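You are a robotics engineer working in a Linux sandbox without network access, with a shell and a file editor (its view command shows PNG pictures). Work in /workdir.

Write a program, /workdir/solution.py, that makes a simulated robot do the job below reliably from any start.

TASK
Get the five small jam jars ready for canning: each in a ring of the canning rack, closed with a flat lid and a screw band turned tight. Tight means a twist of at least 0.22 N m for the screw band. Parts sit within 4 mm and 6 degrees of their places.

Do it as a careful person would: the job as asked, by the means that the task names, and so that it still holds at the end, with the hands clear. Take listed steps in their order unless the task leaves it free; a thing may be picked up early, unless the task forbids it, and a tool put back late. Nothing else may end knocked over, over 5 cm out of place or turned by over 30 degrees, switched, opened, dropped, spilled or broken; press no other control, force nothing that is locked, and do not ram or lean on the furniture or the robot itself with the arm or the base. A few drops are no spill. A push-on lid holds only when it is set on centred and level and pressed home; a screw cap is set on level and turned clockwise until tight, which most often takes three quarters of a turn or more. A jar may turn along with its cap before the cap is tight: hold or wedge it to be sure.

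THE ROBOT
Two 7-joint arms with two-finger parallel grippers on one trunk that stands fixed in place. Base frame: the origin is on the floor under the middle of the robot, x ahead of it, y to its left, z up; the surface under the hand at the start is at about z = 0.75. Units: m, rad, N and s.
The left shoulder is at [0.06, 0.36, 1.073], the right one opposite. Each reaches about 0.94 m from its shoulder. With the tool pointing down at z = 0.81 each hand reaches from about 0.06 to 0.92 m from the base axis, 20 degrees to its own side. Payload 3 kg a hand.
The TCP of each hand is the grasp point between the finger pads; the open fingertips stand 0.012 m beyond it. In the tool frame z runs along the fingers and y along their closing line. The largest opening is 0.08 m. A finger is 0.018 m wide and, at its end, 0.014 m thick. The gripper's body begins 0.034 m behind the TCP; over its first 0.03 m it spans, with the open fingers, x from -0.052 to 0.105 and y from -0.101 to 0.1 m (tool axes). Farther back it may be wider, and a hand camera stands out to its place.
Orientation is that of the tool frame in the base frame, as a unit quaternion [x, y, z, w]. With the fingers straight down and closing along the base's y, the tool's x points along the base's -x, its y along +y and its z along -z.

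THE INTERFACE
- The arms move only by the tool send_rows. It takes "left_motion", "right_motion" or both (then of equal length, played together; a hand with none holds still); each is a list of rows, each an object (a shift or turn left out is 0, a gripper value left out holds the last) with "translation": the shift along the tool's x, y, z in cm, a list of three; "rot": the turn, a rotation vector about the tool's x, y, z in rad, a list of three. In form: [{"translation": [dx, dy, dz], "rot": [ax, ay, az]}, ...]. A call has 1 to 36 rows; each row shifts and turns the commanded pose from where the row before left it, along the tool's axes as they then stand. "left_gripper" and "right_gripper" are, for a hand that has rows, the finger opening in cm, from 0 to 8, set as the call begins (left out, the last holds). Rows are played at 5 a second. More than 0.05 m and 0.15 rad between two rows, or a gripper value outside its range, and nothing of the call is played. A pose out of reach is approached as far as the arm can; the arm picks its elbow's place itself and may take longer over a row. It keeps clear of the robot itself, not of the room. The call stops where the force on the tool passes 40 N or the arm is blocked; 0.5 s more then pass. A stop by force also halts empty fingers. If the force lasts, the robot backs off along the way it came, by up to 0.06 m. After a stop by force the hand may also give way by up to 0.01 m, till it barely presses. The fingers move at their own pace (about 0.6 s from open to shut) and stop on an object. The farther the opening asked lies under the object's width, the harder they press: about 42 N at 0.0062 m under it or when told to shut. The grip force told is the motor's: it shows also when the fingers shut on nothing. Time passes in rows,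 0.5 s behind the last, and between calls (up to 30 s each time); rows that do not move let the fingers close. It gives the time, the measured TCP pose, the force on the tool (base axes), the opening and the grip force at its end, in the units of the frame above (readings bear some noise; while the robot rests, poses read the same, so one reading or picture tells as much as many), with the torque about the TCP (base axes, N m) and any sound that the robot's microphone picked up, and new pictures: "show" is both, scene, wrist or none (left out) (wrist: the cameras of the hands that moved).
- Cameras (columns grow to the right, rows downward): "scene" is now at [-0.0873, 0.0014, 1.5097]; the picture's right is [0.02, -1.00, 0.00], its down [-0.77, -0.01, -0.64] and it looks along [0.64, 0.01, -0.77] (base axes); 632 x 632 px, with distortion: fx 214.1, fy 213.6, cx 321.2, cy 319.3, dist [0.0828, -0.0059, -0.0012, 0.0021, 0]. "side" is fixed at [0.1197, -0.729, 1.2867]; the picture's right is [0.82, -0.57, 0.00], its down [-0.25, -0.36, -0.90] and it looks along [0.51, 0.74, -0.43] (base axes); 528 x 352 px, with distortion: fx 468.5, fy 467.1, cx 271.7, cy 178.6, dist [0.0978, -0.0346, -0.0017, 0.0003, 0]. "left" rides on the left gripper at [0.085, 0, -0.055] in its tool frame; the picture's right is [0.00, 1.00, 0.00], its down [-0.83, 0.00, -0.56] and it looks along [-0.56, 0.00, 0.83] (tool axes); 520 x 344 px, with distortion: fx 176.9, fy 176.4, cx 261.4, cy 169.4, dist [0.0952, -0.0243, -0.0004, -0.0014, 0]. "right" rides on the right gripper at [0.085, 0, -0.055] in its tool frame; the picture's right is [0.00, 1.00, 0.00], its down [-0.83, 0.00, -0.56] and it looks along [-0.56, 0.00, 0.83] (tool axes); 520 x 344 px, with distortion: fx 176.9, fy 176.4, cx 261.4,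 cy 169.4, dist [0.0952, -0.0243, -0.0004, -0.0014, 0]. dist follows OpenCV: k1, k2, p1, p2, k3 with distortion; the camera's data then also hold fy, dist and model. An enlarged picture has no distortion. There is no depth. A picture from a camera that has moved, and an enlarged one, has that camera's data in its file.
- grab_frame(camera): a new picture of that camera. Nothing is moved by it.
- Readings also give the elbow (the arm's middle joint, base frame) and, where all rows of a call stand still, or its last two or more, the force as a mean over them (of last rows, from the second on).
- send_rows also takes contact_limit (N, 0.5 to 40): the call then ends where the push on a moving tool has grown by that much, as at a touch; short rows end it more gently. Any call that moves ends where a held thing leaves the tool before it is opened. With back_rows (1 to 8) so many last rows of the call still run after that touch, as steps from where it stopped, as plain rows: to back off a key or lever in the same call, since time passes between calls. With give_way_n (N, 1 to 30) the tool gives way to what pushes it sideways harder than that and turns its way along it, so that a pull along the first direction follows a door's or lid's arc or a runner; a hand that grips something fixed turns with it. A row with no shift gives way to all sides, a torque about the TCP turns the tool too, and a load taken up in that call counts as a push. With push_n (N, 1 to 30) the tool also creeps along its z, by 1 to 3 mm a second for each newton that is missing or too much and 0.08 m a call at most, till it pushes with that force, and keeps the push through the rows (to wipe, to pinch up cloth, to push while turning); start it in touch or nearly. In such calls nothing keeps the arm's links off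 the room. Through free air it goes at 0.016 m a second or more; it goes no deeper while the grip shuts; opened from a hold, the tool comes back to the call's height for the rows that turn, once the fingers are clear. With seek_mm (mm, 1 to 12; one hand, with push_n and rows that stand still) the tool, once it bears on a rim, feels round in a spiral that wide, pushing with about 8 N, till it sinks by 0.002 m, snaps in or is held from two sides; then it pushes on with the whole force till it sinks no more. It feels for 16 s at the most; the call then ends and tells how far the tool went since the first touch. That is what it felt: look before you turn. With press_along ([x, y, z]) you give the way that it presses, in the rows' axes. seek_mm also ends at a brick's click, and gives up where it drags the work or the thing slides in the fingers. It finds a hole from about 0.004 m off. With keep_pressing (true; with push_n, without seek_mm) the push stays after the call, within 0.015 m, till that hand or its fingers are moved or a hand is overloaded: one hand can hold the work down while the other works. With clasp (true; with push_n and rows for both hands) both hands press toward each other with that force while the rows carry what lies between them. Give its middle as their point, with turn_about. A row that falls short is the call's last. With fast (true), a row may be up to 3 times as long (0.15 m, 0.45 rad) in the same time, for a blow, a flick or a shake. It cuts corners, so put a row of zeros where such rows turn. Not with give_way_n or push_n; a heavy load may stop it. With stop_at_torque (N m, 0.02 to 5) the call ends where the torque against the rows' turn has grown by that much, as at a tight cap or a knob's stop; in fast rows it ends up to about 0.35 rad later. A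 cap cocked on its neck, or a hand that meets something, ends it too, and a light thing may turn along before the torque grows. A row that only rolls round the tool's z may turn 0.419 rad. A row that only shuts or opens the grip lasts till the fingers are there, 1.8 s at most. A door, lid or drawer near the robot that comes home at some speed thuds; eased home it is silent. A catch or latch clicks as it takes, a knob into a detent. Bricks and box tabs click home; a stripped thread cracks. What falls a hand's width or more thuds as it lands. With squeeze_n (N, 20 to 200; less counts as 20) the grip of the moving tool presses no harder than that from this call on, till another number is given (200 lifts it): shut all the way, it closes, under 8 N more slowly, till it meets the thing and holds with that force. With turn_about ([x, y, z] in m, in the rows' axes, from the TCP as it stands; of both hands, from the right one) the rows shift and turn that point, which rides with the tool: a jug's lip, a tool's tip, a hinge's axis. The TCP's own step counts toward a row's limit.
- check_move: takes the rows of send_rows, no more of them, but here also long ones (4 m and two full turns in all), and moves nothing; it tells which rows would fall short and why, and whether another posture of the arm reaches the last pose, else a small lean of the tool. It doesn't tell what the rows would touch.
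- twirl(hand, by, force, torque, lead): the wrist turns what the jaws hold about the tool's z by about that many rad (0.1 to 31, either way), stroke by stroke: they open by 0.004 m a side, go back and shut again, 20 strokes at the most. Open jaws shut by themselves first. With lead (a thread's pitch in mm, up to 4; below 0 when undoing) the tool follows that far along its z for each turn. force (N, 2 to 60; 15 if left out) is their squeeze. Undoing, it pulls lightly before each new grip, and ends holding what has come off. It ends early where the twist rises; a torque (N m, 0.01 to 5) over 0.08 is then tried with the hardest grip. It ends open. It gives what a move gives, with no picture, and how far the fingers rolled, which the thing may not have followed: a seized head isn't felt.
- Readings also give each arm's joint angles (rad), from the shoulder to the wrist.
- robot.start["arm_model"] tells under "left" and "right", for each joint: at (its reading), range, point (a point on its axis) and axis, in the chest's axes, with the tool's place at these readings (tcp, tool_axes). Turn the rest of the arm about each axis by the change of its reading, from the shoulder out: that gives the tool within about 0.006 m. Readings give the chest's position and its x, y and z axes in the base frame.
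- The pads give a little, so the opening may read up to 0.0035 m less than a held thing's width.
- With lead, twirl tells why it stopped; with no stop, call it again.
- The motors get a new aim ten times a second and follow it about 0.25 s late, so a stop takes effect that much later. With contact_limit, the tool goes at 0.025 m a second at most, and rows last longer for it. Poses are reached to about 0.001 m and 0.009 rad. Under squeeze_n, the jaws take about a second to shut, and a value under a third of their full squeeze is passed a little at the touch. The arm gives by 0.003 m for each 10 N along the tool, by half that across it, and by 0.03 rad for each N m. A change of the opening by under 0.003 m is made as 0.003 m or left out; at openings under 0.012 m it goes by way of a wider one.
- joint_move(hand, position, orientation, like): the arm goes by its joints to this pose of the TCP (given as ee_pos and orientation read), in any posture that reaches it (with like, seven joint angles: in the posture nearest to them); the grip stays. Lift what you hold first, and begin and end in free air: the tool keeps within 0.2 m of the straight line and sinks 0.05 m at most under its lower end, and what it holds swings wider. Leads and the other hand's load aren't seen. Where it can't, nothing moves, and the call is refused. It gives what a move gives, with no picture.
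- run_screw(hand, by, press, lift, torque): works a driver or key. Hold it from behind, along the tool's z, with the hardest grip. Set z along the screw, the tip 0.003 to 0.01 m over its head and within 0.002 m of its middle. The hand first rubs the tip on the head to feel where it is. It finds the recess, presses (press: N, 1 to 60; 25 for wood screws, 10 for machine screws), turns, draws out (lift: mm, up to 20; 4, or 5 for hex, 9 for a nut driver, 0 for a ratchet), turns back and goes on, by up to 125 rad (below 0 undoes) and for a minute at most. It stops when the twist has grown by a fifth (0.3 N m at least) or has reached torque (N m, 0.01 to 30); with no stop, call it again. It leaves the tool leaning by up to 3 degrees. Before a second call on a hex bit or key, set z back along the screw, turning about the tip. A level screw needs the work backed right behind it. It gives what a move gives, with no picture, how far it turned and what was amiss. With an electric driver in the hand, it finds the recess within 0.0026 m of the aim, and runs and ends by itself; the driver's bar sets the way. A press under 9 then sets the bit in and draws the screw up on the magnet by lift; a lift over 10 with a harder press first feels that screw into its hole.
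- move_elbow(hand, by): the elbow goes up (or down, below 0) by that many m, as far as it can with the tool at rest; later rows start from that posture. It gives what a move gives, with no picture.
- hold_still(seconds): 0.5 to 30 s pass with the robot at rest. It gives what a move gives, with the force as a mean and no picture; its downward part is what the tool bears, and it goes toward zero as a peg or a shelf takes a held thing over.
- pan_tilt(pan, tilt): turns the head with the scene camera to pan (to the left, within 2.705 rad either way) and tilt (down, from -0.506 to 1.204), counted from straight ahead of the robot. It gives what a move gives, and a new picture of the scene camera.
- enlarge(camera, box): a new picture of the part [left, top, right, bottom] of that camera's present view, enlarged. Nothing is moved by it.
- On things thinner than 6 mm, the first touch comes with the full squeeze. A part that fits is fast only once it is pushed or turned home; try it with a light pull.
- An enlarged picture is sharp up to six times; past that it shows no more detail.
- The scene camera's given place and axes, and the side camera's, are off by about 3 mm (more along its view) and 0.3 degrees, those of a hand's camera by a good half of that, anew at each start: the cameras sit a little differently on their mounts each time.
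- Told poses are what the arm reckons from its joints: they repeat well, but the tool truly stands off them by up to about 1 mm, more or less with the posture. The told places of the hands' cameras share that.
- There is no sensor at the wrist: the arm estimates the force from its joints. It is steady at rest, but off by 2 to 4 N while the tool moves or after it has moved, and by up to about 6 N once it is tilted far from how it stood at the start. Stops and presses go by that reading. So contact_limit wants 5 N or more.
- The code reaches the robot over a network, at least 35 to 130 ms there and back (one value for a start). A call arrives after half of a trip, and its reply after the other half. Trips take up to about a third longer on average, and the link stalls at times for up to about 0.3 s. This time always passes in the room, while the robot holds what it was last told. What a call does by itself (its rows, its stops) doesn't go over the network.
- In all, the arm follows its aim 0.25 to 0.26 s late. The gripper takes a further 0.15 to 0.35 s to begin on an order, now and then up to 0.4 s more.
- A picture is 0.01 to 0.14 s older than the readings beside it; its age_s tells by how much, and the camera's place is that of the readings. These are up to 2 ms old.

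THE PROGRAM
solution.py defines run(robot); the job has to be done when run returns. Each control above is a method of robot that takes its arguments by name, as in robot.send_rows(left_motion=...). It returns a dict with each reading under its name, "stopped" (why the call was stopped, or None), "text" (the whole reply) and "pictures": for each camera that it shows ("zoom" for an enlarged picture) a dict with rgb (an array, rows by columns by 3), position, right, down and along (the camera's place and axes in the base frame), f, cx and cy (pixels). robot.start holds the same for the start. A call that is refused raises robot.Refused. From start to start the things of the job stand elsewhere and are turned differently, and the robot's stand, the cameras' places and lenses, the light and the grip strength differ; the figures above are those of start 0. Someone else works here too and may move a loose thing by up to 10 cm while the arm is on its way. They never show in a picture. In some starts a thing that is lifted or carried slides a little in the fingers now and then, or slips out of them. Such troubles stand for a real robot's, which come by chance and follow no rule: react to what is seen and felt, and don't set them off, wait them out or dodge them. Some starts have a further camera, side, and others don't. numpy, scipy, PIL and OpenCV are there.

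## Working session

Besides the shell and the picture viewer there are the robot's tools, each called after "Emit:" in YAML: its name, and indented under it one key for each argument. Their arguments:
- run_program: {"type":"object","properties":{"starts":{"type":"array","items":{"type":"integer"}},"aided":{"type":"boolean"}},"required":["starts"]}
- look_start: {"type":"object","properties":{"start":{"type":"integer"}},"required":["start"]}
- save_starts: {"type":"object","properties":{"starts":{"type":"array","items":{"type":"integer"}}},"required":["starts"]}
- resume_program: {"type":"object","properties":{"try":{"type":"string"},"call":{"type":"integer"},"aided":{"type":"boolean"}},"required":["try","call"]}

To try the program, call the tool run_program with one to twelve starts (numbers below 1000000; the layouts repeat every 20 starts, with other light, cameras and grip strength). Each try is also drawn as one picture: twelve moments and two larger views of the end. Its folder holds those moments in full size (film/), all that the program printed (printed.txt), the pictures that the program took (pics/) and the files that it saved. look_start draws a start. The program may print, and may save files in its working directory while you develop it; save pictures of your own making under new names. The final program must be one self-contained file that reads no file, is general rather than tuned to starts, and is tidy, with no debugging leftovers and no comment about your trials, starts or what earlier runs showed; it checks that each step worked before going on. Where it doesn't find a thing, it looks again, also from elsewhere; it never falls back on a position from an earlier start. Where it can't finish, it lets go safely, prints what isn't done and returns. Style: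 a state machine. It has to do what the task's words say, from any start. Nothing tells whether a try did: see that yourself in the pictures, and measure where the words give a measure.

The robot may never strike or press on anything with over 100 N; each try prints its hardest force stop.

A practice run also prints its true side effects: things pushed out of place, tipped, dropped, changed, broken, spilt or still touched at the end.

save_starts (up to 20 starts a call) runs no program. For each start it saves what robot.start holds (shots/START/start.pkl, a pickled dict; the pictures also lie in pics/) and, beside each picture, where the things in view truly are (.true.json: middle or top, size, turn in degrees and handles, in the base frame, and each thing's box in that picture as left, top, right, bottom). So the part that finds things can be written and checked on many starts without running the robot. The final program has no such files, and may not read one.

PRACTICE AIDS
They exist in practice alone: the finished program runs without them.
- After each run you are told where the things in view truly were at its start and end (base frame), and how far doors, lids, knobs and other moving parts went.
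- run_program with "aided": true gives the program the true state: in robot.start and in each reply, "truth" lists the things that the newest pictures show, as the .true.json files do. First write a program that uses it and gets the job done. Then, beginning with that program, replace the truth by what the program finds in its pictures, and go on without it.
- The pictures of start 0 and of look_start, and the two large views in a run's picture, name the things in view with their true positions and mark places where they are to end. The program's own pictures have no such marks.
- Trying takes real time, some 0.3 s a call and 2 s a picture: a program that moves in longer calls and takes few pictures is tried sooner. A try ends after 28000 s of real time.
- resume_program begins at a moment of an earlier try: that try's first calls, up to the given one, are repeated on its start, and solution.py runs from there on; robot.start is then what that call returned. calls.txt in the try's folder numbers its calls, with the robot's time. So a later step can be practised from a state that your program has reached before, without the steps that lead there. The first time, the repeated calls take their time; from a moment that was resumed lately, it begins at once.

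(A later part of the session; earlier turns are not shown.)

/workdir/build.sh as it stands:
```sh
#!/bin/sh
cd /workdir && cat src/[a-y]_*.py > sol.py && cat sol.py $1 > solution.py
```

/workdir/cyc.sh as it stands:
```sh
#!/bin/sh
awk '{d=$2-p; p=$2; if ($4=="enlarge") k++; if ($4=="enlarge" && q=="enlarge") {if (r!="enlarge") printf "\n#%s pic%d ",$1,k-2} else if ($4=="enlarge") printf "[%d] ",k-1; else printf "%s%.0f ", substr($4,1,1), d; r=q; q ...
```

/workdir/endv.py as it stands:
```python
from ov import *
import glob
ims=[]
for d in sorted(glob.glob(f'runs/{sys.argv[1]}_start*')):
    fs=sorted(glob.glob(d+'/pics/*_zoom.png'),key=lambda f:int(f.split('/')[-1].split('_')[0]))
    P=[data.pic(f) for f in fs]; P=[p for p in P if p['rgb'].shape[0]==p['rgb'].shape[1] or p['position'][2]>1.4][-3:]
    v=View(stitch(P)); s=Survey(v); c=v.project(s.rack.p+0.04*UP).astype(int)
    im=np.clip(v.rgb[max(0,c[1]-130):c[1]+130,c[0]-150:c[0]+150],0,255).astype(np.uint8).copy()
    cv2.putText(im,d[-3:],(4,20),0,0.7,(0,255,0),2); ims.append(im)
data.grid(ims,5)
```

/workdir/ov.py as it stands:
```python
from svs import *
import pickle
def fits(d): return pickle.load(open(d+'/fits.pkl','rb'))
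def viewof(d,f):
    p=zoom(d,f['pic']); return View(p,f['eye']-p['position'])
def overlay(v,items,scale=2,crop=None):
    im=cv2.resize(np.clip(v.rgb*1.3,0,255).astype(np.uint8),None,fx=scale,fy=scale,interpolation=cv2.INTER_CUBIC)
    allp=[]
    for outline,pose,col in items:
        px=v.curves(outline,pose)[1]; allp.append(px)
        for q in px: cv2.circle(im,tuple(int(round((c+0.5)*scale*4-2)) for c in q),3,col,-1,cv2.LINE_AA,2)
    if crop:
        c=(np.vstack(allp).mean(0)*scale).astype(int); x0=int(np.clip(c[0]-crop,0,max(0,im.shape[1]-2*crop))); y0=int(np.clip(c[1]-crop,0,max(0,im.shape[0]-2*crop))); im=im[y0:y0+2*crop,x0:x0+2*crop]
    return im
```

Emit:
run_program:
  starts: [220,228,237,213]
  aided: true

```text
start 220: the program ran to its end; ended at 22 s after 14 calls; force stops 0; side effects: none; picture: runs/031_start220/film.png
truly, at the start (base frame, m): canning rack middle [0.707, 0.088, 0.774], turned -92.0 degrees; small jam jar middle [0.788, 0.276, 0.799], turned 178.0 degrees; flat lid middle [0.547, 0.001, 0.781], turned -92.0 degrees; small jam jar middle [0.645, 0.357, 0.799], turned -65.0 degrees; flat lid middle [0.545, -0.074, 0.781], turned -92.0 degrees; small jam jar middle [0.765, 0.55, 0.777], turned 177.0 degrees; flat lid middle [0.542, -0.149, 0.781], turned -92.0 degrees; small jam jar middle [0.684, 0.266, 0.799], turned 35.0 degrees; flat lid middle [0.54, -0.224, 0.781], turned -92.0 degrees; small jam jar middle [0.542, 0.152, 0.799], turned -96.0 degrees; flat lid middle [0.537, -0.299, 0.781], turned -92.0 degrees; screw band middle [0.776, -0.105, 0.769], turned -92.0 degrees; screw band middle [0.752, -0.225, 0.769], turned -2.0 degrees; screw band middle [0.637, -0.352, 0.766], turned 73.0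 degrees; screw band middle [0.619, -0.129, 0.769], turned -158.0 degrees; screw band middle [0.737, -0.341, 0.769], turned -113.0 degrees
truly, at the end (base frame, m): canning rack middle [0.707, 0.088, 0.774], turned -92.0 degrees; small jam jar middle [0.788, 0.276, 0.799], turned 178.0 degrees; flat lid middle [0.547, 0.001, 0.781], turned -92.0 degrees; small jam jar middle [0.645, 0.357, 0.799], turned -65.0 degrees; flat lid middle [0.545, -0.074, 0.781], turned -92.0 degrees; small jam jar middle [0.765, 0.55, 0.777], turned 177.0 degrees; flat lid middle [0.542, -0.149, 0.781], turned -92.0 degrees; small jam jar middle [0.684, 0.266, 0.799], turned 35.0 degrees; flat lid middle [0.54, -0.224, 0.781], turned -92.0 degrees; small jam jar middle [0.542, 0.152, 0.799], turned -96.0 degrees; flat lid middle [0.537, -0.299, 0.781], turned -92.0 degrees; screw band middle [0.776, -0.105, 0.769], turned -92.0 degrees; screw band middle [0.752, -0.225, 0.769], turned -2.0 degrees; screw band middle [0.637, -0.352, 0.766], turned 73.0 degrees; screw band middle [0.619, -0.129, 0.769], turned -158.0 degrees; screw band middle [0.737, -0.341, 0.769], turned -113.0 degrees
hand camera [0.708 0.086 0.763] 0.66
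choose_jar [0.713 0.085 0.759] 0.44 ['open jar', 'open jar', 'open jar', 'open jar', 'open jar', 'band', 'band', 'band', 'band', 'band', 'lid', 'lid', 'lid', 'lid', 'lid']

start 228: the program ran to its end; ended at 22 s after 14 calls; force stops 0; side effects: none; picture: runs/031_start228/film.png
truly, at the start (base frame, m): canning rack middle [0.811, 0.088, 0.774], turned -92.0 degrees; small jam jar middle [0.824, 0.29, 0.799], turned 45.0 degrees; flat lid middle [0.652, 0.001, 0.781], turned -92.0 degrees; small jam jar middle [0.715, 0.5, 0.799], turned -71.0 degrees; flat lid middle [0.65, -0.074, 0.781], turned -92.0 degrees; small jam jar middle [0.9, 0.389, 0.799], turned 71.0 degrees; flat lid middle [0.648, -0.149, 0.781], turned -92.0 degrees; small jam jar middle [0.707, 0.28, 0.799], turned 16.0 degrees; flat lid middle [0.645, -0.224, 0.781], turned -92.0 degrees; small jam jar middle [0.681, 0.416, 0.799], turned 66.0 degrees; flat lid middle [0.643, -0.299, 0.781], turned -92.0 degrees; screw band middle [0.839, -0.127, 0.769], turned -90.0 degrees; screw band middle [0.8, -0.326, 0.769], turned 15.0 degrees; screw band middle [0.691, -0.401, 0.757], turned -56.0 degrees; screw band middle [0.732, -0.134, 0.769], turned -115.0 degrees; screw band middle [0.897, -0.221, 0.769], turned 63.0 degrees
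truly, at the end (base frame, m): canning rack middle [0.811, 0.088, 0.774], turned -92.0 degrees; small jam jar middle [0.824, 0.29, 0.799], turned 45.0 degrees; flat lid middle [0.652, 0.001, 0.781], turned -92.0 degrees; small jam jar middle [0.715, 0.5, 0.799], turned -71.0 degrees; flat lid middle [0.65, -0.074, 0.781], turned -92.0 degrees; small jam jar middle [0.9, 0.389, 0.799], turned 71.0 degrees; flat lid middle [0.648, -0.149, 0.781], turned -92.0 degrees; small jam jar middle [0.707, 0.28, 0.799], turned 16.0 degrees; flat lid middle [0.645, -0.224, 0.781], turned -92.0 degrees; small jam jar middle [0.681, 0.416, 0.799], turned 66.0 degrees; flat lid middle [0.643, -0.299, 0.781], turned -92.0 degrees; screw band middle [0.839, -0.127, 0.769], turned -90.0 degrees; screw band middle [0.8, -0.326, 0.769], turned 15.0 degrees; screw band middle [0.691, -0.401, 0.757], turned -56.0 degrees; screw band middle [0.732, -0.134, 0.769], turned -115.0 degrees; screw band middle [0.897, -0.221, 0.769], turned 63.0 degrees
hand camera [0.814 0.087 0.761] 0.62
choose_jar [0.813 0.088 0.764] 0.39 ['open jar', 'open jar', 'open jar', 'open jar', 'open jar', 'band', 'band', 'band', 'band', 'band', 'lid', 'lid', 'lid', 'lid', 'lid']

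start 237: the program ran to its end; ended at 22 s after 14 calls; force stops 0; side effects: none; picture: runs/031_start237/film.png
truly, at the start (base frame, m): canning rack middle [0.747, -0.05, 0.774], turned -92.0 degrees; small jam jar middle [0.797, 0.115, 0.799], turned -151.0 degrees; flat lid middle [0.587, -0.137, 0.781], turned -92.0 degrees; small jam jar middle [0.792, 0.223, 0.799], turned -103.0 degrees; flat lid middle [0.584, -0.212, 0.781], turned -92.0 degrees; small jam jar middle [0.785, 0.331, 0.799], turned 116.0 degrees; flat lid middle [0.581, -0.286, 0.781], turned -92.0 degrees; small jam jar middle [0.676, 0.119, 0.799], turned 111.0 degrees; flat lid middle [0.578, -0.361, 0.781], turned -92.0 degrees; small jam jar middle [0.622, 0.299, 0.799], turned 132.0 degrees; flat lid middle [0.575, -0.436, 0.781], turned -92.0 degrees; screw band middle [0.815, -0.243, 0.769], turned -92.0 degrees; screw band middle [0.684, -0.503, 0.764], turned -83.0 degrees; screw band middle [0.806, -0.382, 0.769], turned 149.0 degrees; screw band middle [0.67, -0.242, 0.769], turned -178.0 degrees; screw band middle [0.653, -0.395, 0.769], turned -124.0 degrees
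truly, at the end (base frame, m): canning rack middle [0.747, -0.05, 0.774], turned -92.0 degrees; small jam jar middle [0.797, 0.115, 0.799], turned -151.0 degrees; flat lid middle [0.587, -0.137, 0.781], turned -92.0 degrees; small jam jar middle [0.792, 0.223, 0.799], turned -103.0 degrees; flat lid middle [0.584, -0.212, 0.781], turned -92.0 degrees; small jam jar middle [0.785, 0.331, 0.799], turned 116.0 degrees; flat lid middle [0.581, -0.286, 0.781], turned -92.0 degrees; small jam jar middle [0.676, 0.119, 0.799], turned 111.0 degrees; flat lid middle [0.578, -0.361, 0.781], turned -92.0 degrees; small jam jar middle [0.622, 0.299, 0.799], turned 132.0 degrees; flat lid middle [0.575, -0.436, 0.781], turned -92.0 degrees; screw band middle [0.815, -0.243, 0.769], turned -92.0 degrees; screw band middle [0.684, -0.503, 0.764], turned -83.0 degrees; screw band middle [0.806, -0.382, 0.769], turned 149.0 degrees; screw band middle [0.67, -0.242, 0.769], turned -178.0 degrees; screw band middle [0.653, -0.395, 0.769], turned -124.0 degrees
hand camera [ 0.746 -0.049  0.764] 0.57
choose_jar [ 0.757 -0.05   0.762] 0.44 ['open jar', 'open jar', 'open jar', 'open jar', 'open jar', 'band', 'band', 'band', 'band', 'band', 'lid', 'lid', 'lid', 'lid', 'lid']

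start 213: the program ran to its end; ended at 24 s after 14 calls; force stops 0; side effects: none; picture: runs/031_start213/film.png
truly, at the start (base frame, m): canning rack middle [0.717, 0.195, 0.774], turned -91.0 degrees; small jam jar middle [0.78, 0.374, 0.799], turned -116.0 degrees; flat lid middle [0.559, 0.105, 0.781], turned -91.0 degrees; small jam jar middle [0.781, 0.455, 0.799], turned 92.0 degrees; flat lid middle [0.558, 0.03, 0.781], turned -91.0 degrees; small jam jar middle [0.458, 0.389, 0.777], turned -91.0 degrees; flat lid middle [0.557, -0.045, 0.781], turned -91.0 degrees; small jam jar middle [0.682, 0.387, 0.799], turned 135.0 degrees; flat lid middle [0.556, -0.12, 0.781], turned -91.0 degrees; small jam jar middle [0.588, 0.503, 0.799], turned -63.0 degrees; flat lid middle [0.555, -0.195, 0.781], turned -91.0 degrees; screw band middle [0.754, 0.0, 0.769], turned -21.0 degrees; screw band middle [0.776, -0.089, 0.769], turned -171.0 degrees; screw band middle [0.713, -0.288, 0.757], turned -90.0 degrees; screw band middle [0.667, -0.011, 0.769], turned -128.0 degrees; screw band middle [0.68, -0.101, 0.769], turned -14.0 degrees
truly, at the end (base frame, m): canning rack middle [0.717, 0.195, 0.774], turned -91.0 degrees; small jam jar middle [0.78, 0.374, 0.799], turned -116.0 degrees; flat lid middle [0.559, 0.105, 0.781], turned -91.0 degrees; small jam jar middle [0.781, 0.455, 0.799], turned 92.0 degrees; flat lid middle [0.558, 0.03, 0.781], turned -91.0 degrees; small jam jar middle [0.458, 0.389, 0.777], turned -91.0 degrees; flat lid middle [0.557, -0.045, 0.781], turned -91.0 degrees; small jam jar middle [0.682, 0.387, 0.799], turned 135.0 degrees; flat lid middle [0.556, -0.12, 0.781], turned -91.0 degrees;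 small jam jar middle [0.588, 0.503, 0.799], turned -63.0 degrees; flat lid middle [0.555, -0.195, 0.781], turned -91.0 degrees; screw band middle [0.754, 0.0, 0.769], turned -21.0 degrees; screw band middle [0.776, -0.089, 0.769], turned -171.0 degrees; screw band middle [0.713, -0.288, 0.757], turned -90.0 degrees; screw band middle [0.667, -0.011, 0.769], turned -128.0 degrees; screw band middle [0.68, -0.101, 0.769], turned -14.0 degrees
hand camera [0.718 0.198 0.76 ] 0.65
choose_jar [0.712 0.2   0.767] 0.43 ['open jar', 'open jar', 'open jar', 'open jar', 'open jar', 'band', 'band', 'band', 'band', 'band', 'lid', 'lid', 'lid', 'lid', 'lid']
```

```bash
cd /workdir; ./build.sh; tail -3 solution.py; diff good_029.py solution.py
```

```text
def run(robot):
    Job(robot).run()
388a389,395
> def rack_fits(view, p):
>     """Fits of the rack with its middle up to 8 cm from this point."""
>     middle = view.search(lambda eye: circle(RACK_RADIUS, RACK_FLOOR), Pose(p, EYE), 0.08).p
>     guesses = [Pose(middle, turn(a * UP)) for a in steps(12, 2 * np.pi / JARS)]
>     return view.fits(rack_plate, guesses, 0.008, SWIVELLED, keep=12)
> 
> 
394c401
<     def __init__(self, view, earlier=None):
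---
>     def __init__(self, view, known_rack=None, lid_stands=None):
399c406,407
<         self.rack = self.find_rack(earlier and earlier.rack)
---
>         self.rack = self.find_rack(known_rack)
>         self.rack_shows = self.rack.quality >= 0.15
401c409
<         self.lid_stands = earlier and earlier.lid_stands
---
>         self.lid_stands = lid_stands
503a512,518
>     def rack_tries(self, known):
>         """Fits of the rack where it was, then at one grey patch after the other, since glare looks grey too."""
>         if known is not None:
>             yield self.view.fits(rack_plate, [Pose(at_height(known.p, BOARD), known.R)], 0.02, SWIVELLED, keep=1)
>         for pixel in self.blobs(self.steel - cv2.blur(self.steel, (351, 351)), 40, -np.inf, most=5):
>             yield rack_fits(self.view, self.view.on_plane(pixel, BOARD))
> 
506,518c521,526
<         def score(rack):
<             return rack.quality + 0.05 * len(self.filled_rings(rack))
< 
<         fits = []
<         if known is not None:
<             fits = self.view.fits(rack_plate, [Pose(at_height(known.p, BOARD), known.R)], 0.02, SWIVELLED, keep=1)
<             if score(fits[0]) > 0.35:
<                 return fits[0]
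<         pixel = cv2.minMaxLoc(blur((self.steel - cv2.blur(self.steel, (351, 351))) * self.unexplained, 40))[3]
<         middle = self.view.search(lambda eye: circle(RACK_RADIUS, RACK_FLOOR),
<                                   Pose(self.view.on_plane(np.array(pixel), BOARD), EYE), 0.08).p
<         guesses = [Pose(middle, turn(a * UP)) for a in steps(12, 2 * np.pi / JARS)]
<         return max(fits + self.view.fits(rack_plate, guesses, 0.008, SWIVELLED, keep=12), key=score)
---
>         scores = {}
>         for fits in self.rack_tries(known):
>             scores.update({rack: rack.quality + 0.05 * len(self.filled_rings(rack)) for rack in fits})
>             if max(scores.values()) > 0.35:
>                 break
>         return max(scores, key=scores.get)
1062,1063c1070,1074
<         seen = Survey(View(stitch(pictures)), self.seen)
<         if seen.rack.quality < 0.15:
---
>         view, lid_stands = View(stitch(pictures)), self.seen and self.seen.lid_stands
>         seen = Survey(view, self.seen and self.seen.rack, lid_stands)
>         if not seen.rack_shows:
>             seen = Survey(view, self.look_for_rack(seen.board), lid_stands)
>         if not seen.rack_shows:
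1510a1522,1526
> 
>     def look_for_rack(self, board):
>         """The best fit of the rack in pictures from above the board."""
>         places = [at_height(board.p, BOARD) + [0.04, y, 0] for y in (0.12, 0.0, -0.12)]
>         return best([rack for p in places for rack in rack_fits(self.look_at(self.left, p, 0.2), p)])
```

Emit:
run_program:
  starts: [240,241,246,248,250,252,255,256,258,262]

```text
start 240: the program ran to its end; ended at 1081 s after 679 calls; force stops 0; side effects: none; picture: runs/032_start240/film.png
truly, at the start (base frame, m): canning rack middle [0.707, 0.088, 0.774], turned -92.0 degrees; small jam jar middle [0.788, 0.277, 0.799], turned 178.0 degrees; flat lid middle [0.547, 0.001, 0.781], turned -92.0 degrees; small jam jar middle [0.645, 0.357, 0.799], turned -65.0 degrees; flat lid middle [0.545, -0.074, 0.781], turned -92.0 degrees; small jam jar middle [0.764, 0.551, 0.777], turned 177.0 degrees; flat lid middle [0.542, -0.149, 0.781], turned -92.0 degrees; small jam jar middle [0.684, 0.266, 0.799], turned 35.0 degrees; flat lid middle [0.54, -0.224, 0.781], turned -92.0 degrees; small jam jar middle [0.542, 0.152, 0.799], turned -96.0 degrees; flat lid middle [0.538, -0.299, 0.781], turned -92.0 degrees; screw band middle [0.776, -0.104, 0.769], turned -92.0 degrees; screw band middle [0.752, -0.225, 0.769], turned -2.0 degrees; screw band middle [0.637, -0.352, 0.766], turned 73.0 degrees; screw band middle [0.619, -0.129, 0.769], turned -158.0 degrees; screw band middle [0.737, -0.341, 0.769], turned -113.0 degrees
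truly, at the end (base frame, m): canning rack middle [0.707, 0.088, 0.774], turned -92.0 degrees; small jam jar middle [0.648, 0.133, 0.803], turned -27.0 degrees; flat lid middle [0.781, 0.085, 0.84], turned 0.0 degrees; small jam jar middle [0.728, 0.016, 0.803], turned -61.0 degrees; flat lid middle [0.733, 0.157, 0.84], turned 102.0 degrees; small jam jar middle [0.647, 0.047, 0.803], turned -172.0 degrees; flat lid middle [0.728, 0.016, 0.84], turned -36.0 degrees; small jam jar middle [0.733, 0.156, 0.803], turned -176.0 degrees; flat lid middle [0.648, 0.133, 0.84], turned 130.0 degrees; small jam jar middle [0.781, 0.085, 0.803], turned -35.0 degrees; flat lid middle [0.647, 0.047, 0.84], turned 130.0 degrees; screw band middle [0.728, 0.016, 0.836], turned -11.0 degrees; screw band middle [0.648, 0.133, 0.836], turned -52.0 degrees; screw band middle [0.733, 0.156, 0.836], turned -70.0 degrees; screw band middle [0.781, 0.085, 0.836], turned 51.0 degrees; screw band middle [0.647, 0.047, 0.836], turned 97.0 degrees
Trouble: the closed jar has slipped out
Trouble: the jar is not where it stood
Trouble: the closed jar has slipped out
All five jars stand closed in the rack.

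start 241: the program ran to its end; ended at 1073 s after 615 calls; force stops 0; side effects: none; picture: runs/032_start241/film.png
truly, at the start (base frame, m): canning rack middle [0.705, 0.086, 0.774], turned -90.0 degrees; small jam jar middle [0.766, 0.266, 0.799], turned -115.0 degrees; flat lid middle [0.548, -0.005, 0.781], turned -90.0 degrees; small jam jar middle [0.572, 0.435, 0.799], turned -175.0 degrees; flat lid middle [0.547, -0.08, 0.781], turned -90.0 degrees; small jam jar middle [0.698, 0.468, 0.799], turned -93.0 degrees; flat lid middle [0.547, -0.155, 0.781], turned -90.0 degrees; small jam jar middle [0.661, 0.25, 0.799], turned 23.0 degrees; flat lid middle [0.546, -0.23, 0.781], turned -90.0 degrees; small jam jar middle [0.449, 0.304, 0.778], turned 87.0 degrees; flat lid middle [0.546, -0.305, 0.781], turned -90.0 degrees; screw band middle [0.779, -0.104, 0.769], turned -90.0 degrees; screw band middle [0.806, -0.305, 0.769], turned -3.0 degrees; screw band middle [0.609, -0.406, 0.757], turned -52.0 degrees; screw band middle [0.695, -0.142, 0.769], turned -84.0 degrees; screw band middle [0.71, -0.409, 0.757], turned -61.0 degrees
truly, at the end (base frame, m): canning rack middle [0.705, 0.086, 0.774], turned -90.0 degrees; small jam jar middle [0.728, 0.016, 0.803], turned -64.0 degrees; flat lid middle [0.78, 0.085, 0.84], turned 26.0 degrees; small jam jar middle [0.646, 0.129, 0.803], turned -122.0 degrees; flat lid middle [0.729, 0.157, 0.84], turned 50.0 degrees; small jam jar middle [0.646, 0.042, 0.803], turned -38.0 degrees; flat lid middle [0.728, 0.016, 0.84], turned 20.0 degrees; small jam jar middle [0.729, 0.157, 0.803], turned 111.0 degrees; flat lid middle [0.646, 0.129, 0.84], turned 47.0 degrees; small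 jam jar middle [0.78, 0.085, 0.803], turned -20.0 degrees; flat lid middle [0.645, 0.042, 0.84], turned 58.0 degrees; screw band middle [0.728, 0.016, 0.836], turned 105.0 degrees; screw band middle [0.646, 0.042, 0.836], turned -116.0 degrees; screw band middle [0.78, 0.085, 0.836], turned -177.0 degrees; screw band middle [0.729, 0.157, 0.836], turned 117.0 degrees; screw band middle [0.646, 0.129, 0.836], turned 173.0 degrees
Trouble: the jar is not where it stood
All five jars stand closed in the rack.

start 246: the program ran to its end; ended at 1068 s after 619 calls; force stops 0; side effects: none; picture: runs/032_start246/film.png
truly, at the start (base frame, m): canning rack middle [0.708, -0.036, 0.774], turned -92.0 degrees; small jam jar middle [0.728, 0.134, 0.799], turned 14.0 degrees; flat lid middle [0.548, -0.121, 0.781], turned -92.0 degrees; small jam jar middle [0.706, 0.341, 0.799], turned -90.0 degrees; flat lid middle [0.545, -0.196, 0.781], turned -92.0 degrees; small jam jar middle [0.45, 0.145, 0.777], turned 94.0 degrees; flat lid middle [0.542, -0.271, 0.781], turned -92.0 degrees; small jam jar middle [0.627, 0.164, 0.799], turned -129.0 degrees; flat lid middle [0.539, -0.346, 0.781], turned -92.0 degrees; small jam jar middle [0.615, 0.34, 0.799], turned -137.0 degrees; flat lid middle [0.536, -0.421, 0.781], turned -92.0 degrees; screw band middle [0.776, -0.228, 0.769], turned -92.0 degrees; screw band middle [0.612, -0.326, 0.769], turned 180.0 degrees; screw band middle [0.66, -0.479, 0.765], turned -81.0 degrees; screw band middle [0.636, -0.243, 0.769], turned -21.0 degrees; screw band middle [0.772, -0.506, 0.757], turned -46.0 degrees
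truly, at the end (base frame, m): canning rack middle [0.708, -0.036, 0.774], turned -92.0 degrees; small jam jar middle [0.729, -0.106, 0.803], turned 46.0 degrees; flat lid middle [0.783, -0.038, 0.84], turned -17.0 degrees; small jam jar middle [0.648, -0.077, 0.803], turned -44.0 degrees; flat lid middle [0.734, 0.033, 0.84], turned 67.0 degrees; small jam jar middle [0.783, -0.038, 0.803], turned -117.0 degrees; flat lid middle [0.73, -0.106, 0.84], turned 1.0 degrees; small jam jar middle [0.735, 0.034, 0.803], turned -25.0 degrees; flat lid middle [0.651, 0.01, 0.84], turned 71.0 degrees; small jam jar middle [0.651, 0.011, 0.803], turned -64.0 degrees; flat lid middle [0.648, -0.077, 0.84], turned 49.0 degrees; screw band middle [0.651, 0.011, 0.836], turned 171.0 degrees; screw band middle [0.735, 0.034, 0.836], turned 80.0 degrees; screw band middle [0.729, -0.106, 0.836], turned -172.0 degrees; screw band middle [0.783, -0.038, 0.836], turned 142.0 degrees; screw band middle [0.648, -0.077, 0.836], turned -111.0 degrees
Trouble: the jar is not where it stood
Trouble: the lid sits askew
All five jars stand closed in the rack.

start 248: the program ran to its end; ended at 1109 s after 653 calls; force stops 0; side effects: none; picture: runs/032_start248/film.png
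truly, at the start (base frame, m): canning rack middle [0.811, 0.088, 0.774], turned -92.0 degrees; small jam jar middle [0.824, 0.29, 0.799], turned 45.0 degrees; flat lid middle [0.652, 0.001, 0.781], turned -92.0 degrees; small jam jar middle [0.715, 0.5, 0.799], turned -71.0 degrees; flat lid middle [0.65, -0.074, 0.781], turned -92.0 degrees; small jam jar middle [0.9, 0.389, 0.799], turned 71.0 degrees; flat lid middle [0.648, -0.149, 0.781], turned -92.0 degrees; small jam jar middle [0.707, 0.28, 0.799], turned 16.0 degrees; flat lid middle [0.645, -0.224, 0.781], turned -92.0 degrees; small jam jar middle [0.681, 0.416, 0.799], turned 66.0 degrees; flat lid middle [0.643, -0.299, 0.781], turned -92.0 degrees; screw band middle [0.839, -0.127, 0.769], turned -90.0 degrees; screw band middle [0.8, -0.326, 0.769], turned 15.0 degrees; screw band middle [0.691, -0.401, 0.757], turned -56.0 degrees; screw band middle [0.732, -0.134, 0.769], turned -115.0 degrees; screw band middle [0.897, -0.221, 0.769], turned 63.0 degrees
truly, at the end (base frame, m): canning rack middle [0.811, 0.088, 0.774], turned -92.0 degrees; small jam jar middle [0.832, 0.018, 0.803], turned 149.0 degrees; flat lid middle [0.886, 0.086, 0.84], turned 66.0 degrees; small jam jar middle [0.753, 0.133, 0.803], turned 64.0 degrees; flat lid middle [0.837, 0.157, 0.84], turned 82.0 degrees; small jam jar middle [0.751, 0.046, 0.803], turned -6.0 degrees; flat lid middle [0.832, 0.018, 0.84], turned 79.0 degrees; small jam jar middle [0.886, 0.086, 0.803], turned 121.0 degrees; flat lid middle [0.752, 0.133, 0.84], turned 108.0 degrees; small jam jar middle [0.837, 0.157, 0.803], turned 169.0 degrees; flat lid middle [0.751, 0.046, 0.84], turned 76.0 degrees; screw band middle [0.832, 0.018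, 0.836], turned -31.0 degrees; screw band middle [0.753, 0.133, 0.836], turned -55.0 degrees; screw band middle [0.886, 0.086, 0.836], turned -116.0 degrees; screw band middle [0.837, 0.157, 0.836], turned 176.0 degrees; screw band middle [0.751, 0.046, 0.836], turned 110.0 degrees
Trouble: the band is not where it was
All five jars stand closed in the rack.

start 250: the program ran to its end; ended at 1015 s after 586 calls; force stops 0; side effects: none; picture: runs/032_start250/film.png
truly, at the start (base frame, m): canning rack middle [0.706, -0.016, 0.774], turned -177.0 degrees; small jam jar middle [0.757, 0.162, 0.799], turned -116.0 degrees; flat lid middle [0.535, -0.106, 0.781], turned -91.0 degrees; small jam jar middle [0.788, 0.27, 0.799], turned -47.0 degrees; flat lid middle [0.534, -0.181, 0.781], turned -91.0 degrees; small jam jar middle [0.758, 0.386, 0.799], turned 86.0 degrees; flat lid middle [0.533, -0.256, 0.781], turned -91.0 degrees; small jam jar middle [0.64, 0.19, 0.799], turned -49.0 degrees; flat lid middle [0.531, -0.331, 0.781], turned -91.0 degrees; small jam jar middle [0.443, -0.061, 0.778], turned -92.0 degrees; flat lid middle [0.53, -0.406, 0.781], turned -91.0 degrees; screw band middle [0.741, -0.198, 0.769], turned 142.0 degrees; screw band middle [0.773, -0.488, 0.757], turned 145.0 degrees; screw band middle [0.608, -0.346, 0.769], turned 166.0 degrees; screw band middle [0.617, -0.229, 0.769], turned 34.0 degrees; screw band middle [0.665, -0.445, 0.769], turned -36.0 degrees
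truly, at the end (base frame, m): canning rack middle [0.706, -0.016, 0.774], turned -177.0 degrees; small jam jar middle [0.71, -0.09, 0.803], turned -45.0 degrees; flat lid middle [0.778, -0.035, 0.84], turned 24.0 degrees; small jam jar middle [0.659, 0.041, 0.803], turned 53.0 degrees; flat lid middle [0.746, 0.045, 0.84], turned 79.0 degrees; small jam jar middle [0.636, -0.043, 0.803], turned 152.0 degrees; flat lid middle [0.71, -0.09, 0.84], turned 42.0 degrees; small jam jar middle [0.746, 0.046, 0.803], turned 67.0 degrees; flat lid middle [0.659, 0.041, 0.84], turned 90.0 degrees; small jam jar middle [0.778, -0.035, 0.803], turned -87.0 degrees; flat lid middle [0.636, -0.043, 0.84], turned 74.0 degrees; screw band middle [0.71, -0.09, 0.836], turned -62.0 degrees; screw band middle [0.636, -0.043, 0.836], turned 105.0 degrees; screw band middle [0.746, 0.046, 0.836], turned 78.0 degrees; screw band middle [0.778, -0.035, 0.836], turned -123.0 degrees; screw band middle [0.659, 0.041, 0.836], turned 139.0 degrees
All five jars stand closed in the rack.

start 252: the program ran to its end; ended at 975 s after 581 calls; force stops 0; side effects: none; picture: runs/032_start252/film.png
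truly, at the start (base frame, m): canning rack middle [0.761, -0.004, 0.774], turned -90.0 degrees; small jam jar middle [0.771, 0.173, 0.799], turned -1.0 degrees; flat lid middle [0.605, -0.097, 0.781], turned -90.0 degrees; small jam jar middle [0.678, 0.302, 0.799], turned 74.0 degrees; flat lid middle [0.605, -0.172, 0.781], turned -90.0 degrees; small jam jar middle [0.834, 0.275, 0.799], turned -52.0 degrees; flat lid middle [0.606, -0.247, 0.781], turned -90.0 degrees; small jam jar middle [0.662, 0.187, 0.799], turned -38.0 degrees; flat lid middle [0.606, -0.322, 0.781], turned -90.0 degrees; small jam jar middle [0.629, 0.387, 0.799], turned -16.0 degrees; flat lid middle [0.607, -0.397, 0.781], turned -90.0 degrees; screw band middle [0.79, -0.177, 0.769], turned 83.0 degrees; screw band middle [0.733, -0.376, 0.769], turned 0.0 degrees; screw band middle [0.736, -0.501, 0.757], turned -32.0 degrees; screw band middle [0.697, -0.224, 0.769], turned -176.0 degrees; screw band middle [0.848, -0.442, 0.767], turned -155.0 degrees
truly, at the end (base frame, m): canning rack middle [0.761, -0.004, 0.774], turned -90.0 degrees; small jam jar middle [0.785, -0.074, 0.803], turned 58.0 degrees; flat lid middle [0.834, -0.005, 0.84], turned 25.0 degrees; small jam jar middle [0.783, 0.067, 0.803], turned 167.0 degrees; flat lid middle [0.785, -0.074, 0.84], turned 27.0 degrees; small jam jar middle [0.702, 0.039, 0.803], turned 8.0 degrees; flat lid middle [0.783, 0.067, 0.84], turned 77.0 degrees; small jam jar middle [0.834, -0.005, 0.803], turned 29.0 degrees; flat lid middle [0.702, -0.048, 0.84], turned 39.0 degrees; small jam jar middle [0.702, -0.048, 0.803], turned 24.0 degrees; flat lid middle [0.702, 0.039, 0.84], turned 60.0 degrees; screw band middle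 [0.785, -0.074, 0.836], turned -21.0 degrees; screw band middle [0.783, 0.067, 0.836], turned -160.0 degrees; screw band middle [0.702, -0.048, 0.836], turned -139.0 degrees; screw band middle [0.834, -0.005, 0.836], turned 65.0 degrees; screw band middle [0.702, 0.039, 0.836], turned -75.0 degrees
All five jars stand closed in the rack.

start 255: the program ran to its end; ended at 1092 s after 627 calls; force stops 0; side effects: none; picture: runs/032_start255/film.png
truly, at the start (base frame, m): canning rack middle [0.792, 0.073, 0.774], turned -86.0 degrees; small jam jar middle [0.779, 0.291, 0.799], turned 159.0 degrees; flat lid middle [0.598, -0.011, 0.781], turned -90.0 degrees; small jam jar middle [0.686, 0.389, 0.799], turned -58.0 degrees; flat lid middle [0.598, -0.086, 0.781], turned -90.0 degrees; small jam jar middle [0.757, 0.562, 0.777], turned 4.0 degrees; flat lid middle [0.598, -0.161, 0.781], turned -90.0 degrees; small jam jar middle [0.692, 0.246, 0.799], turned -92.0 degrees; flat lid middle [0.598, -0.236, 0.781], turned -90.0 degrees; small jam jar middle [0.584, 0.41, 0.799], turned 21.0 degrees; flat lid middle [0.598, -0.311, 0.781], turned -90.0 degrees; screw band middle [0.774, -0.15, 0.769], turned 94.0 degrees; screw band middle [0.854, -0.305, 0.769], turned -1.0 degrees; screw band middle [0.655, -0.398, 0.757], turned 144.0 degrees; screw band middle [0.677, -0.152, 0.769], turned 33.0 degrees; screw band middle [0.715, -0.296, 0.769], turned 93.0 degrees
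truly, at the end (base frame, m): canning rack middle [0.792, 0.073, 0.774], turned -86.0 degrees; small jam jar middle [0.811, 0.145, 0.803], turned -116.0 degrees; flat lid middle [0.866, 0.078, 0.84], turned 40.0 degrees; small jam jar middle [0.735, 0.026, 0.803], turned 10.0 degrees; flat lid middle [0.82, 0.005, 0.84], turned -1.0 degrees; small jam jar middle [0.73, 0.113, 0.803], turned -99.0 degrees; flat lid middle [0.81, 0.145, 0.84], turned 59.0 degrees; small jam jar middle [0.867, 0.079, 0.803], turned -10.0 degrees; flat lid middle [0.735, 0.025, 0.84], turned 61.0 degrees; small jam jar middle [0.82, 0.005, 0.803], turned 39.0 degrees; flat lid middle [0.73, 0.113, 0.84], turned 74.0 degrees; screw band middle [0.735, 0.026, 0.836], turned -94.0 degrees; screw band middle [0.73, 0.113, 0.836], turned 49.0 degrees; screw band middle [0.82, 0.005, 0.836], turned 50.0 degrees; screw band middle [0.867, 0.079, 0.836], turned -105.0 degrees; screw band middle [0.811, 0.145, 0.836], turned -25.0 degrees
Trouble: the fingers met something at the band
All five jars stand closed in the rack.

start 256: the program ran to its end; ended at 1110 s after 645 calls; force stops 0; side effects: none; picture: runs/032_start256/film.png
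truly, at the start (base frame, m): canning rack middle [0.717, 0.042, 0.774], turned -93.0 degrees; small jam jar middle [0.777, 0.207, 0.799], turned 168.0 degrees; flat lid middle [0.555, -0.041, 0.781], turned -93.0 degrees; small jam jar middle [0.781, 0.377, 0.799], turned -167.0 degrees; flat lid middle [0.551, -0.116, 0.781], turned -93.0 degrees; small jam jar middle [0.765, 0.476, 0.793], turned -149.0 degrees; flat lid middle [0.547, -0.191, 0.781], turned -93.0 degrees; small jam jar middle [0.663, 0.22, 0.799], turned -133.0 degrees; flat lid middle [0.543, -0.266, 0.781], turned -93.0 degrees; small jam jar middle [0.622, 0.441, 0.799], turned -44.0 degrees; flat lid middle [0.539, -0.341, 0.781], turned -93.0 degrees; screw band middle [0.767, -0.159, 0.769], turned -173.0 degrees; screw band middle [0.646, -0.422, 0.757], turned 136.0 degrees; screw band middle [0.777, -0.427, 0.757], turned 41.0 degrees; screw band middle [0.67, -0.18, 0.769], turned -93.0 degrees; screw band middle [0.661, -0.324, 0.769], turned 109.0 degrees
truly, at the end (base frame, m): canning rack middle [0.717, 0.042, 0.774], turned -93.0 degrees; small jam jar middle [0.791, 0.039, 0.803], turned -90.0 degrees; flat lid middle [0.791, 0.038, 0.84], turned 55.0 degrees; small jam jar middle [0.659, 0.089, 0.803], turned -48.0 degrees; flat lid middle [0.744, 0.111, 0.84], turned 71.0 degrees; small jam jar middle [0.655, 0.003, 0.803], turned 168.0 degrees; flat lid middle [0.736, -0.029, 0.84], turned 47.0 degrees; small jam jar middle [0.743, 0.111, 0.803], turned -36.0 degrees; flat lid middle [0.659, 0.089, 0.84], turned 107.0 degrees; small jam jar middle [0.736, -0.028, 0.803], turned 16.0 degrees; flat lid middle [0.654, 0.003, 0.84], turned -41.0 degrees; screw band middle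 [0.659, 0.089, 0.836], turned 69.0 degrees; screw band middle [0.736, -0.028, 0.836], turned 96.0 degrees; screw band middle [0.655, 0.003, 0.836], turned -103.0 degrees; screw band middle [0.791, 0.039, 0.836], turned 170.0 degrees; screw band middle [0.743, 0.111, 0.836], turned -9.0 degrees
Trouble: the fingers did not shut on the open jar
Trouble: the closed jar is not where it was
All five jars stand closed in the rack.

start 258: the program ran to its end; ended at 1135 s after 637 calls; force stops 0; side effects: none; picture: runs/032_start258/film.png
truly, at the start (base frame, m): canning rack middle [0.747, 0.139, 0.774], turned -92.0 degrees; small jam jar middle [0.814, 0.317, 0.799], turned -117.0 degrees; flat lid middle [0.587, 0.053, 0.781], turned -92.0 degrees; small jam jar middle [0.574, 0.332, 0.799], turned 177.0 degrees; flat lid middle [0.584, -0.022, 0.781], turned -92.0 degrees; small jam jar middle [0.834, 0.539, 0.799], turned 139.0 degrees; flat lid middle [0.581, -0.097, 0.781], turned -92.0 degrees; small jam jar middle [0.718, 0.305, 0.799], turned 103.0 degrees; flat lid middle [0.578, -0.172, 0.781], turned -92.0 degrees; small jam jar middle [0.719, 0.523, 0.799], turned -97.0 degrees; flat lid middle [0.575, -0.247, 0.781], turned -92.0 degrees; screw band middle [0.815, -0.054, 0.769], turned -92.0 degrees; screw band middle [0.778, -0.162, 0.769], turned 83.0 degrees; screw band middle [0.704, -0.3, 0.766], turned 11.0 degrees; screw band middle [0.726, -0.048, 0.769], turned -95.0 degrees; screw band middle [0.684, -0.152, 0.769], turned -146.0 degrees
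truly, at the end (base frame, m): canning rack middle [0.747, 0.139, 0.774], turned -92.0 degrees; small jam jar middle [0.768, 0.067, 0.803], turned 0.0 degrees; flat lid middle [0.823, 0.136, 0.84], turned 74.0 degrees; small jam jar middle [0.822, 0.136, 0.803], turned -66.0 degrees; flat lid middle [0.774, 0.208, 0.84], turned 84.0 degrees; small jam jar middle [0.685, 0.097, 0.803], turned 114.0 degrees; flat lid middle [0.768, 0.067, 0.84], turned 87.0 degrees; small jam jar middle [0.774, 0.209, 0.803], turned -135.0 degrees; flat lid middle [0.69, 0.185, 0.84], turned 76.0 degrees; small jam jar middle [0.689, 0.185, 0.803], turned -10.0 degrees; flat lid middle [0.685, 0.096, 0.84], turned 124.0 degrees; screw band middle [0.685, 0.097, 0.836], turned -61.0 degrees; screw band middle [0.689, 0.185, 0.836], turned -19.0 degrees; screw band middle [0.768, 0.067, 0.836], turned -153.0 degrees; screw band middle [0.774, 0.209, 0.836], turned -146.0 degrees; screw band middle [0.822, 0.136, 0.836], turned 119.0 degrees
Trouble: the open jar is not where it was
Trouble: the open jar has slipped out
All five jars stand closed in the rack.

start 262: the program ran to its end; ended at 1382 s after 759 calls; force stops 0; side effects: none; picture: runs/032_start262/film.png
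truly, at the start (base frame, m): canning rack middle [0.705, 0.081, 0.774], turned -90.0 degrees; small jam jar middle [0.788, 0.245, 0.799], turned 81.0 degrees; flat lid middle [0.548, -0.011, 0.781], turned -90.0 degrees; small jam jar middle [0.616, 0.552, 0.777], turned -178.0 degrees; flat lid middle [0.548, -0.086, 0.781], turned -90.0 degrees; small jam jar middle [0.745, 0.56, 0.777], turned -7.0 degrees; flat lid middle [0.548, -0.161, 0.781], turned -90.0 degrees; small jam jar middle [0.606, 0.263, 0.799], turned 45.0 degrees; flat lid middle [0.548, -0.236, 0.781], turned -90.0 degrees; small jam jar middle [0.552, 0.356, 0.799], turned -51.0 degrees; flat lid middle [0.548, -0.311, 0.781], turned -90.0 degrees; screw band middle [0.776, -0.151, 0.769], turned 28.0 degrees; screw band middle [0.773, -0.293, 0.769], turned 76.0 degrees; screw band middle [0.747, -0.386, 0.757], turned -17.0 degrees; screw band middle [0.668, -0.083, 0.769], turned 162.0 degrees; screw band middle [0.636, -0.214, 0.769], turned -118.0 degrees
truly, at the end (base frame, m): canning rack middle [0.705, 0.081, 0.774], turned -90.0 degrees; small jam jar middle [0.729, 0.151, 0.803], turned 146.0 degrees; flat lid middle [0.78, 0.082, 0.84], turned 33.0 degrees; small jam jar middle [0.645, 0.038, 0.803], turned -1.0 degrees; flat lid middle [0.729, 0.011, 0.84], turned 105.0 degrees; small jam jar middle [0.644, 0.125, 0.803], turned 16.0 degrees; flat lid middle [0.729, 0.151, 0.84], turned 35.0 degrees; small jam jar middle [0.78, 0.082, 0.803], turned 123.0 degrees; flat lid middle [0.645, 0.038, 0.84], turned 46.0 degrees; small jam jar middle [0.729, 0.011, 0.803], turned 83.0 degrees; flat lid middle [0.644, 0.125, 0.84], turned 50.0 degrees; screw band middle [0.729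, 0.151, 0.836], turned -119.0 degrees; screw band middle [0.645, 0.038, 0.836], turned -71.0 degrees; screw band middle [0.644, 0.125, 0.836], turned -71.0 degrees; screw band middle [0.78, 0.082, 0.836], turned -40.0 degrees; screw band middle [0.729, 0.011, 0.836], turned 175.0 degrees
Trouble: the closed jar has slipped out
Trouble: the closed jar has slipped out
All five jars stand closed in the rack.
```

```bash
cd /workdir; cp solution.py good_032.py; cmp runs/032_start240/solution.py solution.py && echo "same file as run"; python3 endv.py 032; cp v/a.png v/end.png; for s in 240 258 262 256; do echo == $s; ./cyc.sh 032 $s | cut -c1-200; done; grep -n "#" solution.py | grep -v -- "-----" | cut -c1-150; python3 -m pyflakes solution.py 2>&1 | head
```

```text
same file as run
== 240
j2 j2 p1 [0] 
#5 pic0 j6 . [3] . j3 j3 . [4] . [5] . [6] . [7] . [8] . [9] . [10] . [11] . [12] . [13] . [14] . j1 j4 [15] 
#92 pic15 j5 . [18] . [19] . [20] . h1 . h1 . h1 . j3 . [21] . [22] . j3 . [23] . [24] . [25] . j3 [26] 
#155 pic26 j5 . [29] . j3 j3 . [30] . j3 [31] 
#179 pic31 j6 . [34] . [35] . [36] . [37] . [38] . [39] . [40] . [41] . [42] . [43] . h1 . h1 . h1 . h1 . h1 . h1 . j3 . [44] . [45] . [46] . j3 [47] 
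#290 pic47 j4 . [50] . j3 j3 . [51] . [52] . [53] . [54] . [55] . [56] . [57] . [58] . [59] . j1 j3 [60] 
#374 pic60 j4 . [63] . [64] . [65] . h1 . h1 . h1 . j3 . [66] . [67] . [68] . j3 [69] 
#432 pic69 j5 . [72] . j3 j3 . [73] . [74] . [75] . [76] . [77] . [78] . [79] . [80] . [81] . h1 . h1 . h1 . h1 . h1 . h1 . h1 . h1 . j4 . [82] . [83] . [84] . j3 [85] 
#552 pic85 j5 . [88] . j4 . j1 [89] 
#572 pic89 j4 . [92] . [93] . [94] . [95] . [96] . [97] . [98] . [99] . [100] . [101] . h1 . h1 . h1 . h1 . h1 . h1 . h1 . j3 . [102] . [103] . [104] . j3 [105] 
#678 pic105 

== 258
j2 j2 p1 [0] 
#5 pic0 j6 . [3] . j3 j3 . [4] . [5] . [6] . [7] . [8] . [9] . [10] . [11] . [12] . [13] . [14] . h1 . h1 . h1 . j4 . [15] . [16] . j4 . [17] . [18] . [19] . j3 [20] 
#125 pic20 j5 . [23] . j3 j3 . [24] . [25] . [26] . [27] . [28] . [29] . [30] . [31] . [32] . h1 . h1 . h1 . h1 . h1 . h1 . h1 . h1 . j4 . [33] . [34] s16 . [35] . j3 [36] 
#252 pic36 j5 . [39] . j3 j3 . [40] . [41] . [42] . [43] . [44] . [45] . [46] . [47] . [48] . h1 . h1 . h1 . h1 . h1 . j4 . [49] . [50] . [51] . j4 [52] 
#366 pic52 j4 . [55] s14 . j3 [56] 
#375 pic56 j4 . [59] . j3 j3 . [60] . [61] . [62] . [63] . [64] . [65] . [66] . [67] . [68] . h1 . h1 . h1 . h1 . j4 . [69] . [70] s18 . [71] . j3 [72] 
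#486 pic72 j5 . [75] . j4 [76] 
#500 pic76 j5 . [79] . j3 j3 . [80] . [81] . [82] . [83] . [84] . [85] . [86] . [87] . [88] . [89] . [90] . h1 . h1 . h1 . h1 . h1 . h1 . h1 . h1 . j4 . [91] . [92] . [93] . j3 [94] 
#636 pic94 

== 262
j2 j2 p1 [0] 
#5 pic0 j6 . [3] . j3 j3 . [4] . [5] . [6] . [7] . [8] . [9] . [10] . [11] . [12] . [13] . [14] . h1 . h1 . h1 . h1 . j4 . [15] . [16] . j3 . [17] . [18] s12 . [19] . j4 [20] 
#131 pic20 j5 . [23] . j3 j3 . [24] . [25] . [26] . [27] . [28] . [29] . [30] . [31] . [32] . h1 . h1 . h1 . j4 . [33] . [34] . j4 [35] 
#235 pic35 j6 . [38] s15 j2 . j5 [39] 
#255 pic39 j7 . [42] . [43] . [44] . h1 . h1 . h1 . j3 . [45] . [46] . j4 [47] 
#308 pic47 j5 . [50] . j3 . j1 [51] 
#328 pic51 j5 . [54] . [55] . [56] . h1 . h1 . h1 . j3 . [57] . [58] . [59] . j3 [60] 
#389 pic60 j6 . [63] . j3 j3 . [64] . [65] . [66] . [67] . [68] . [69] . [70] . [71] . [72] . [73] . h1 . h1 . h1 . j4 . [74] . [75] . [76] . j3 [77] 
#502 pic77 j5 . [80] . j2 . j3 [81] 
#521 pic81 j6 . [84] s17 j4 . j2 [85] 
#541 pic85 j5 . [88] . [89] . [90] . [91] . [92] . [93] . [94] . [95] . [96] . [97] . h1 . h1 . h1 . j4 . [98] . [99] s12 . [100] . j3 [101] 
#638 pic101 j6 . [104] . j4 . j1 [105] 
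#658 pic105 j5 . [108] . [109] . [110] . [111] . [112] . [113] . [114] . [115] . [116] . h1 . h1 . h1 . h1 . j1 . [117] . [118] . [119] . j4 [120] 
#758 pic120 

== 256
j2 j2 p1 [0] 
#5 pic0 j6 . [3] . j2 [4] 
#18 pic4 j6 . [7] . j3 j3 . [8] . [9] . [10] . [11] . [12] . [13] . [14] . [15] . [16] . [17] . [18] . [19] . h1 . h1 . h1 . j4 . [20] . [21] . j3 . [22] . [23] . [24] . j4 [25] 
#141 pic25 j4 . [28] . j3 j3 . [29] . [30] . [31] . [32] . [33] . [34] . [35] . [36] . [37] . [38] . h1 . h1 . h1 . j4 . [39] . [40] . [41] . j3 [42] 
#252 pic42 j5 . [45] . j3 j3 . [46] . [47] . [48] . [49] . [50] . [51] . [52] . [53] . [54] . h1 . h1 . h1 . j1 . [55] . [56] . [57] . j3 [58] 
#365 pic58 j5 . [61] . [62] . j2 j3 . [63] . [64] . [65] . [66] . [67] . [68] . [69] . [70] . [71] . h1 . h1 . h1 . j4 . [72] . [73] . [74] . j3 [75] 
#479 pic75 j5 . [78] . [79] . j2 j3 . [80] . [81] . [82] . [83] . [84] . [85] . [86] . [87] . [88] . h1 . h1 . h1 . h1 . j4 . [89] . [90] s13 . j4 [91] 
#586 pic91 j4 . [94] . [95] . [96] . h1 . h1 . h1 . j3 . [97] . [98] . [99] . j4 [100] 
#644 pic100 

14:# The workplace.  A part's own frame lies in the middle of its underside, z along its axis.
149:# An outline takes the camera's place in the part's frame and gives the visible curves as
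150:# rows of (point, tangent, kind of curve).
232:# How far a fit may move from its guess: x, y, z and the turns about x, y, z.
617:SEEN = 0.33           # the least quality of a fit that counts as found
618:FAINTLY_SEEN = 0.2    # the same, of a part that is known to be there
666:            if shown != part:   # gold is unmistakable, the other colours may be lost in glare or shadow
762:FINGERTIP = 0.012       # ahead of the TCP
763:PALM = 0.033            # behind it
765:MAX_STRETCH = 0.71      # from the shoulder to the wrist
767:MAX_ROLL = 135 * DEG    # of the last joint, from the middle of its range
768:GIVE = 0.0003           # m for each N along the tool
1010:LOOK_BACK = 0.07        # from a part's top back along the tool to the TCP, when looking at it
1011:OVER_ALL = 0.865        # an empty hand travels with all of it above this
1012:PAST_SHOULDER = 0.45    # a hand that turns level passes this far ahead, as the elbow bends no further
1013:SWING_HEIGHT = 0.94     # of the TCP, for a move by the joints
1014:OVERLAP = -0.008        # a gap at which the margins around things are used up
1015:FRONT = 0.49            # nearer than this the table is for working on
1017:LYING_TILTS = np.array([66, 70, -90, -110]) * DEG   # the last two can only move a lying jar, not stand it up
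1019:TWIST = 0.33            # aimed at; the task asks for 0.22
1413:        if abs(tilt) > 5 * DEG:   # the fingers lean toward the shoulder, which keeps the wrist bent
python3.13: No module named pyflakes
```

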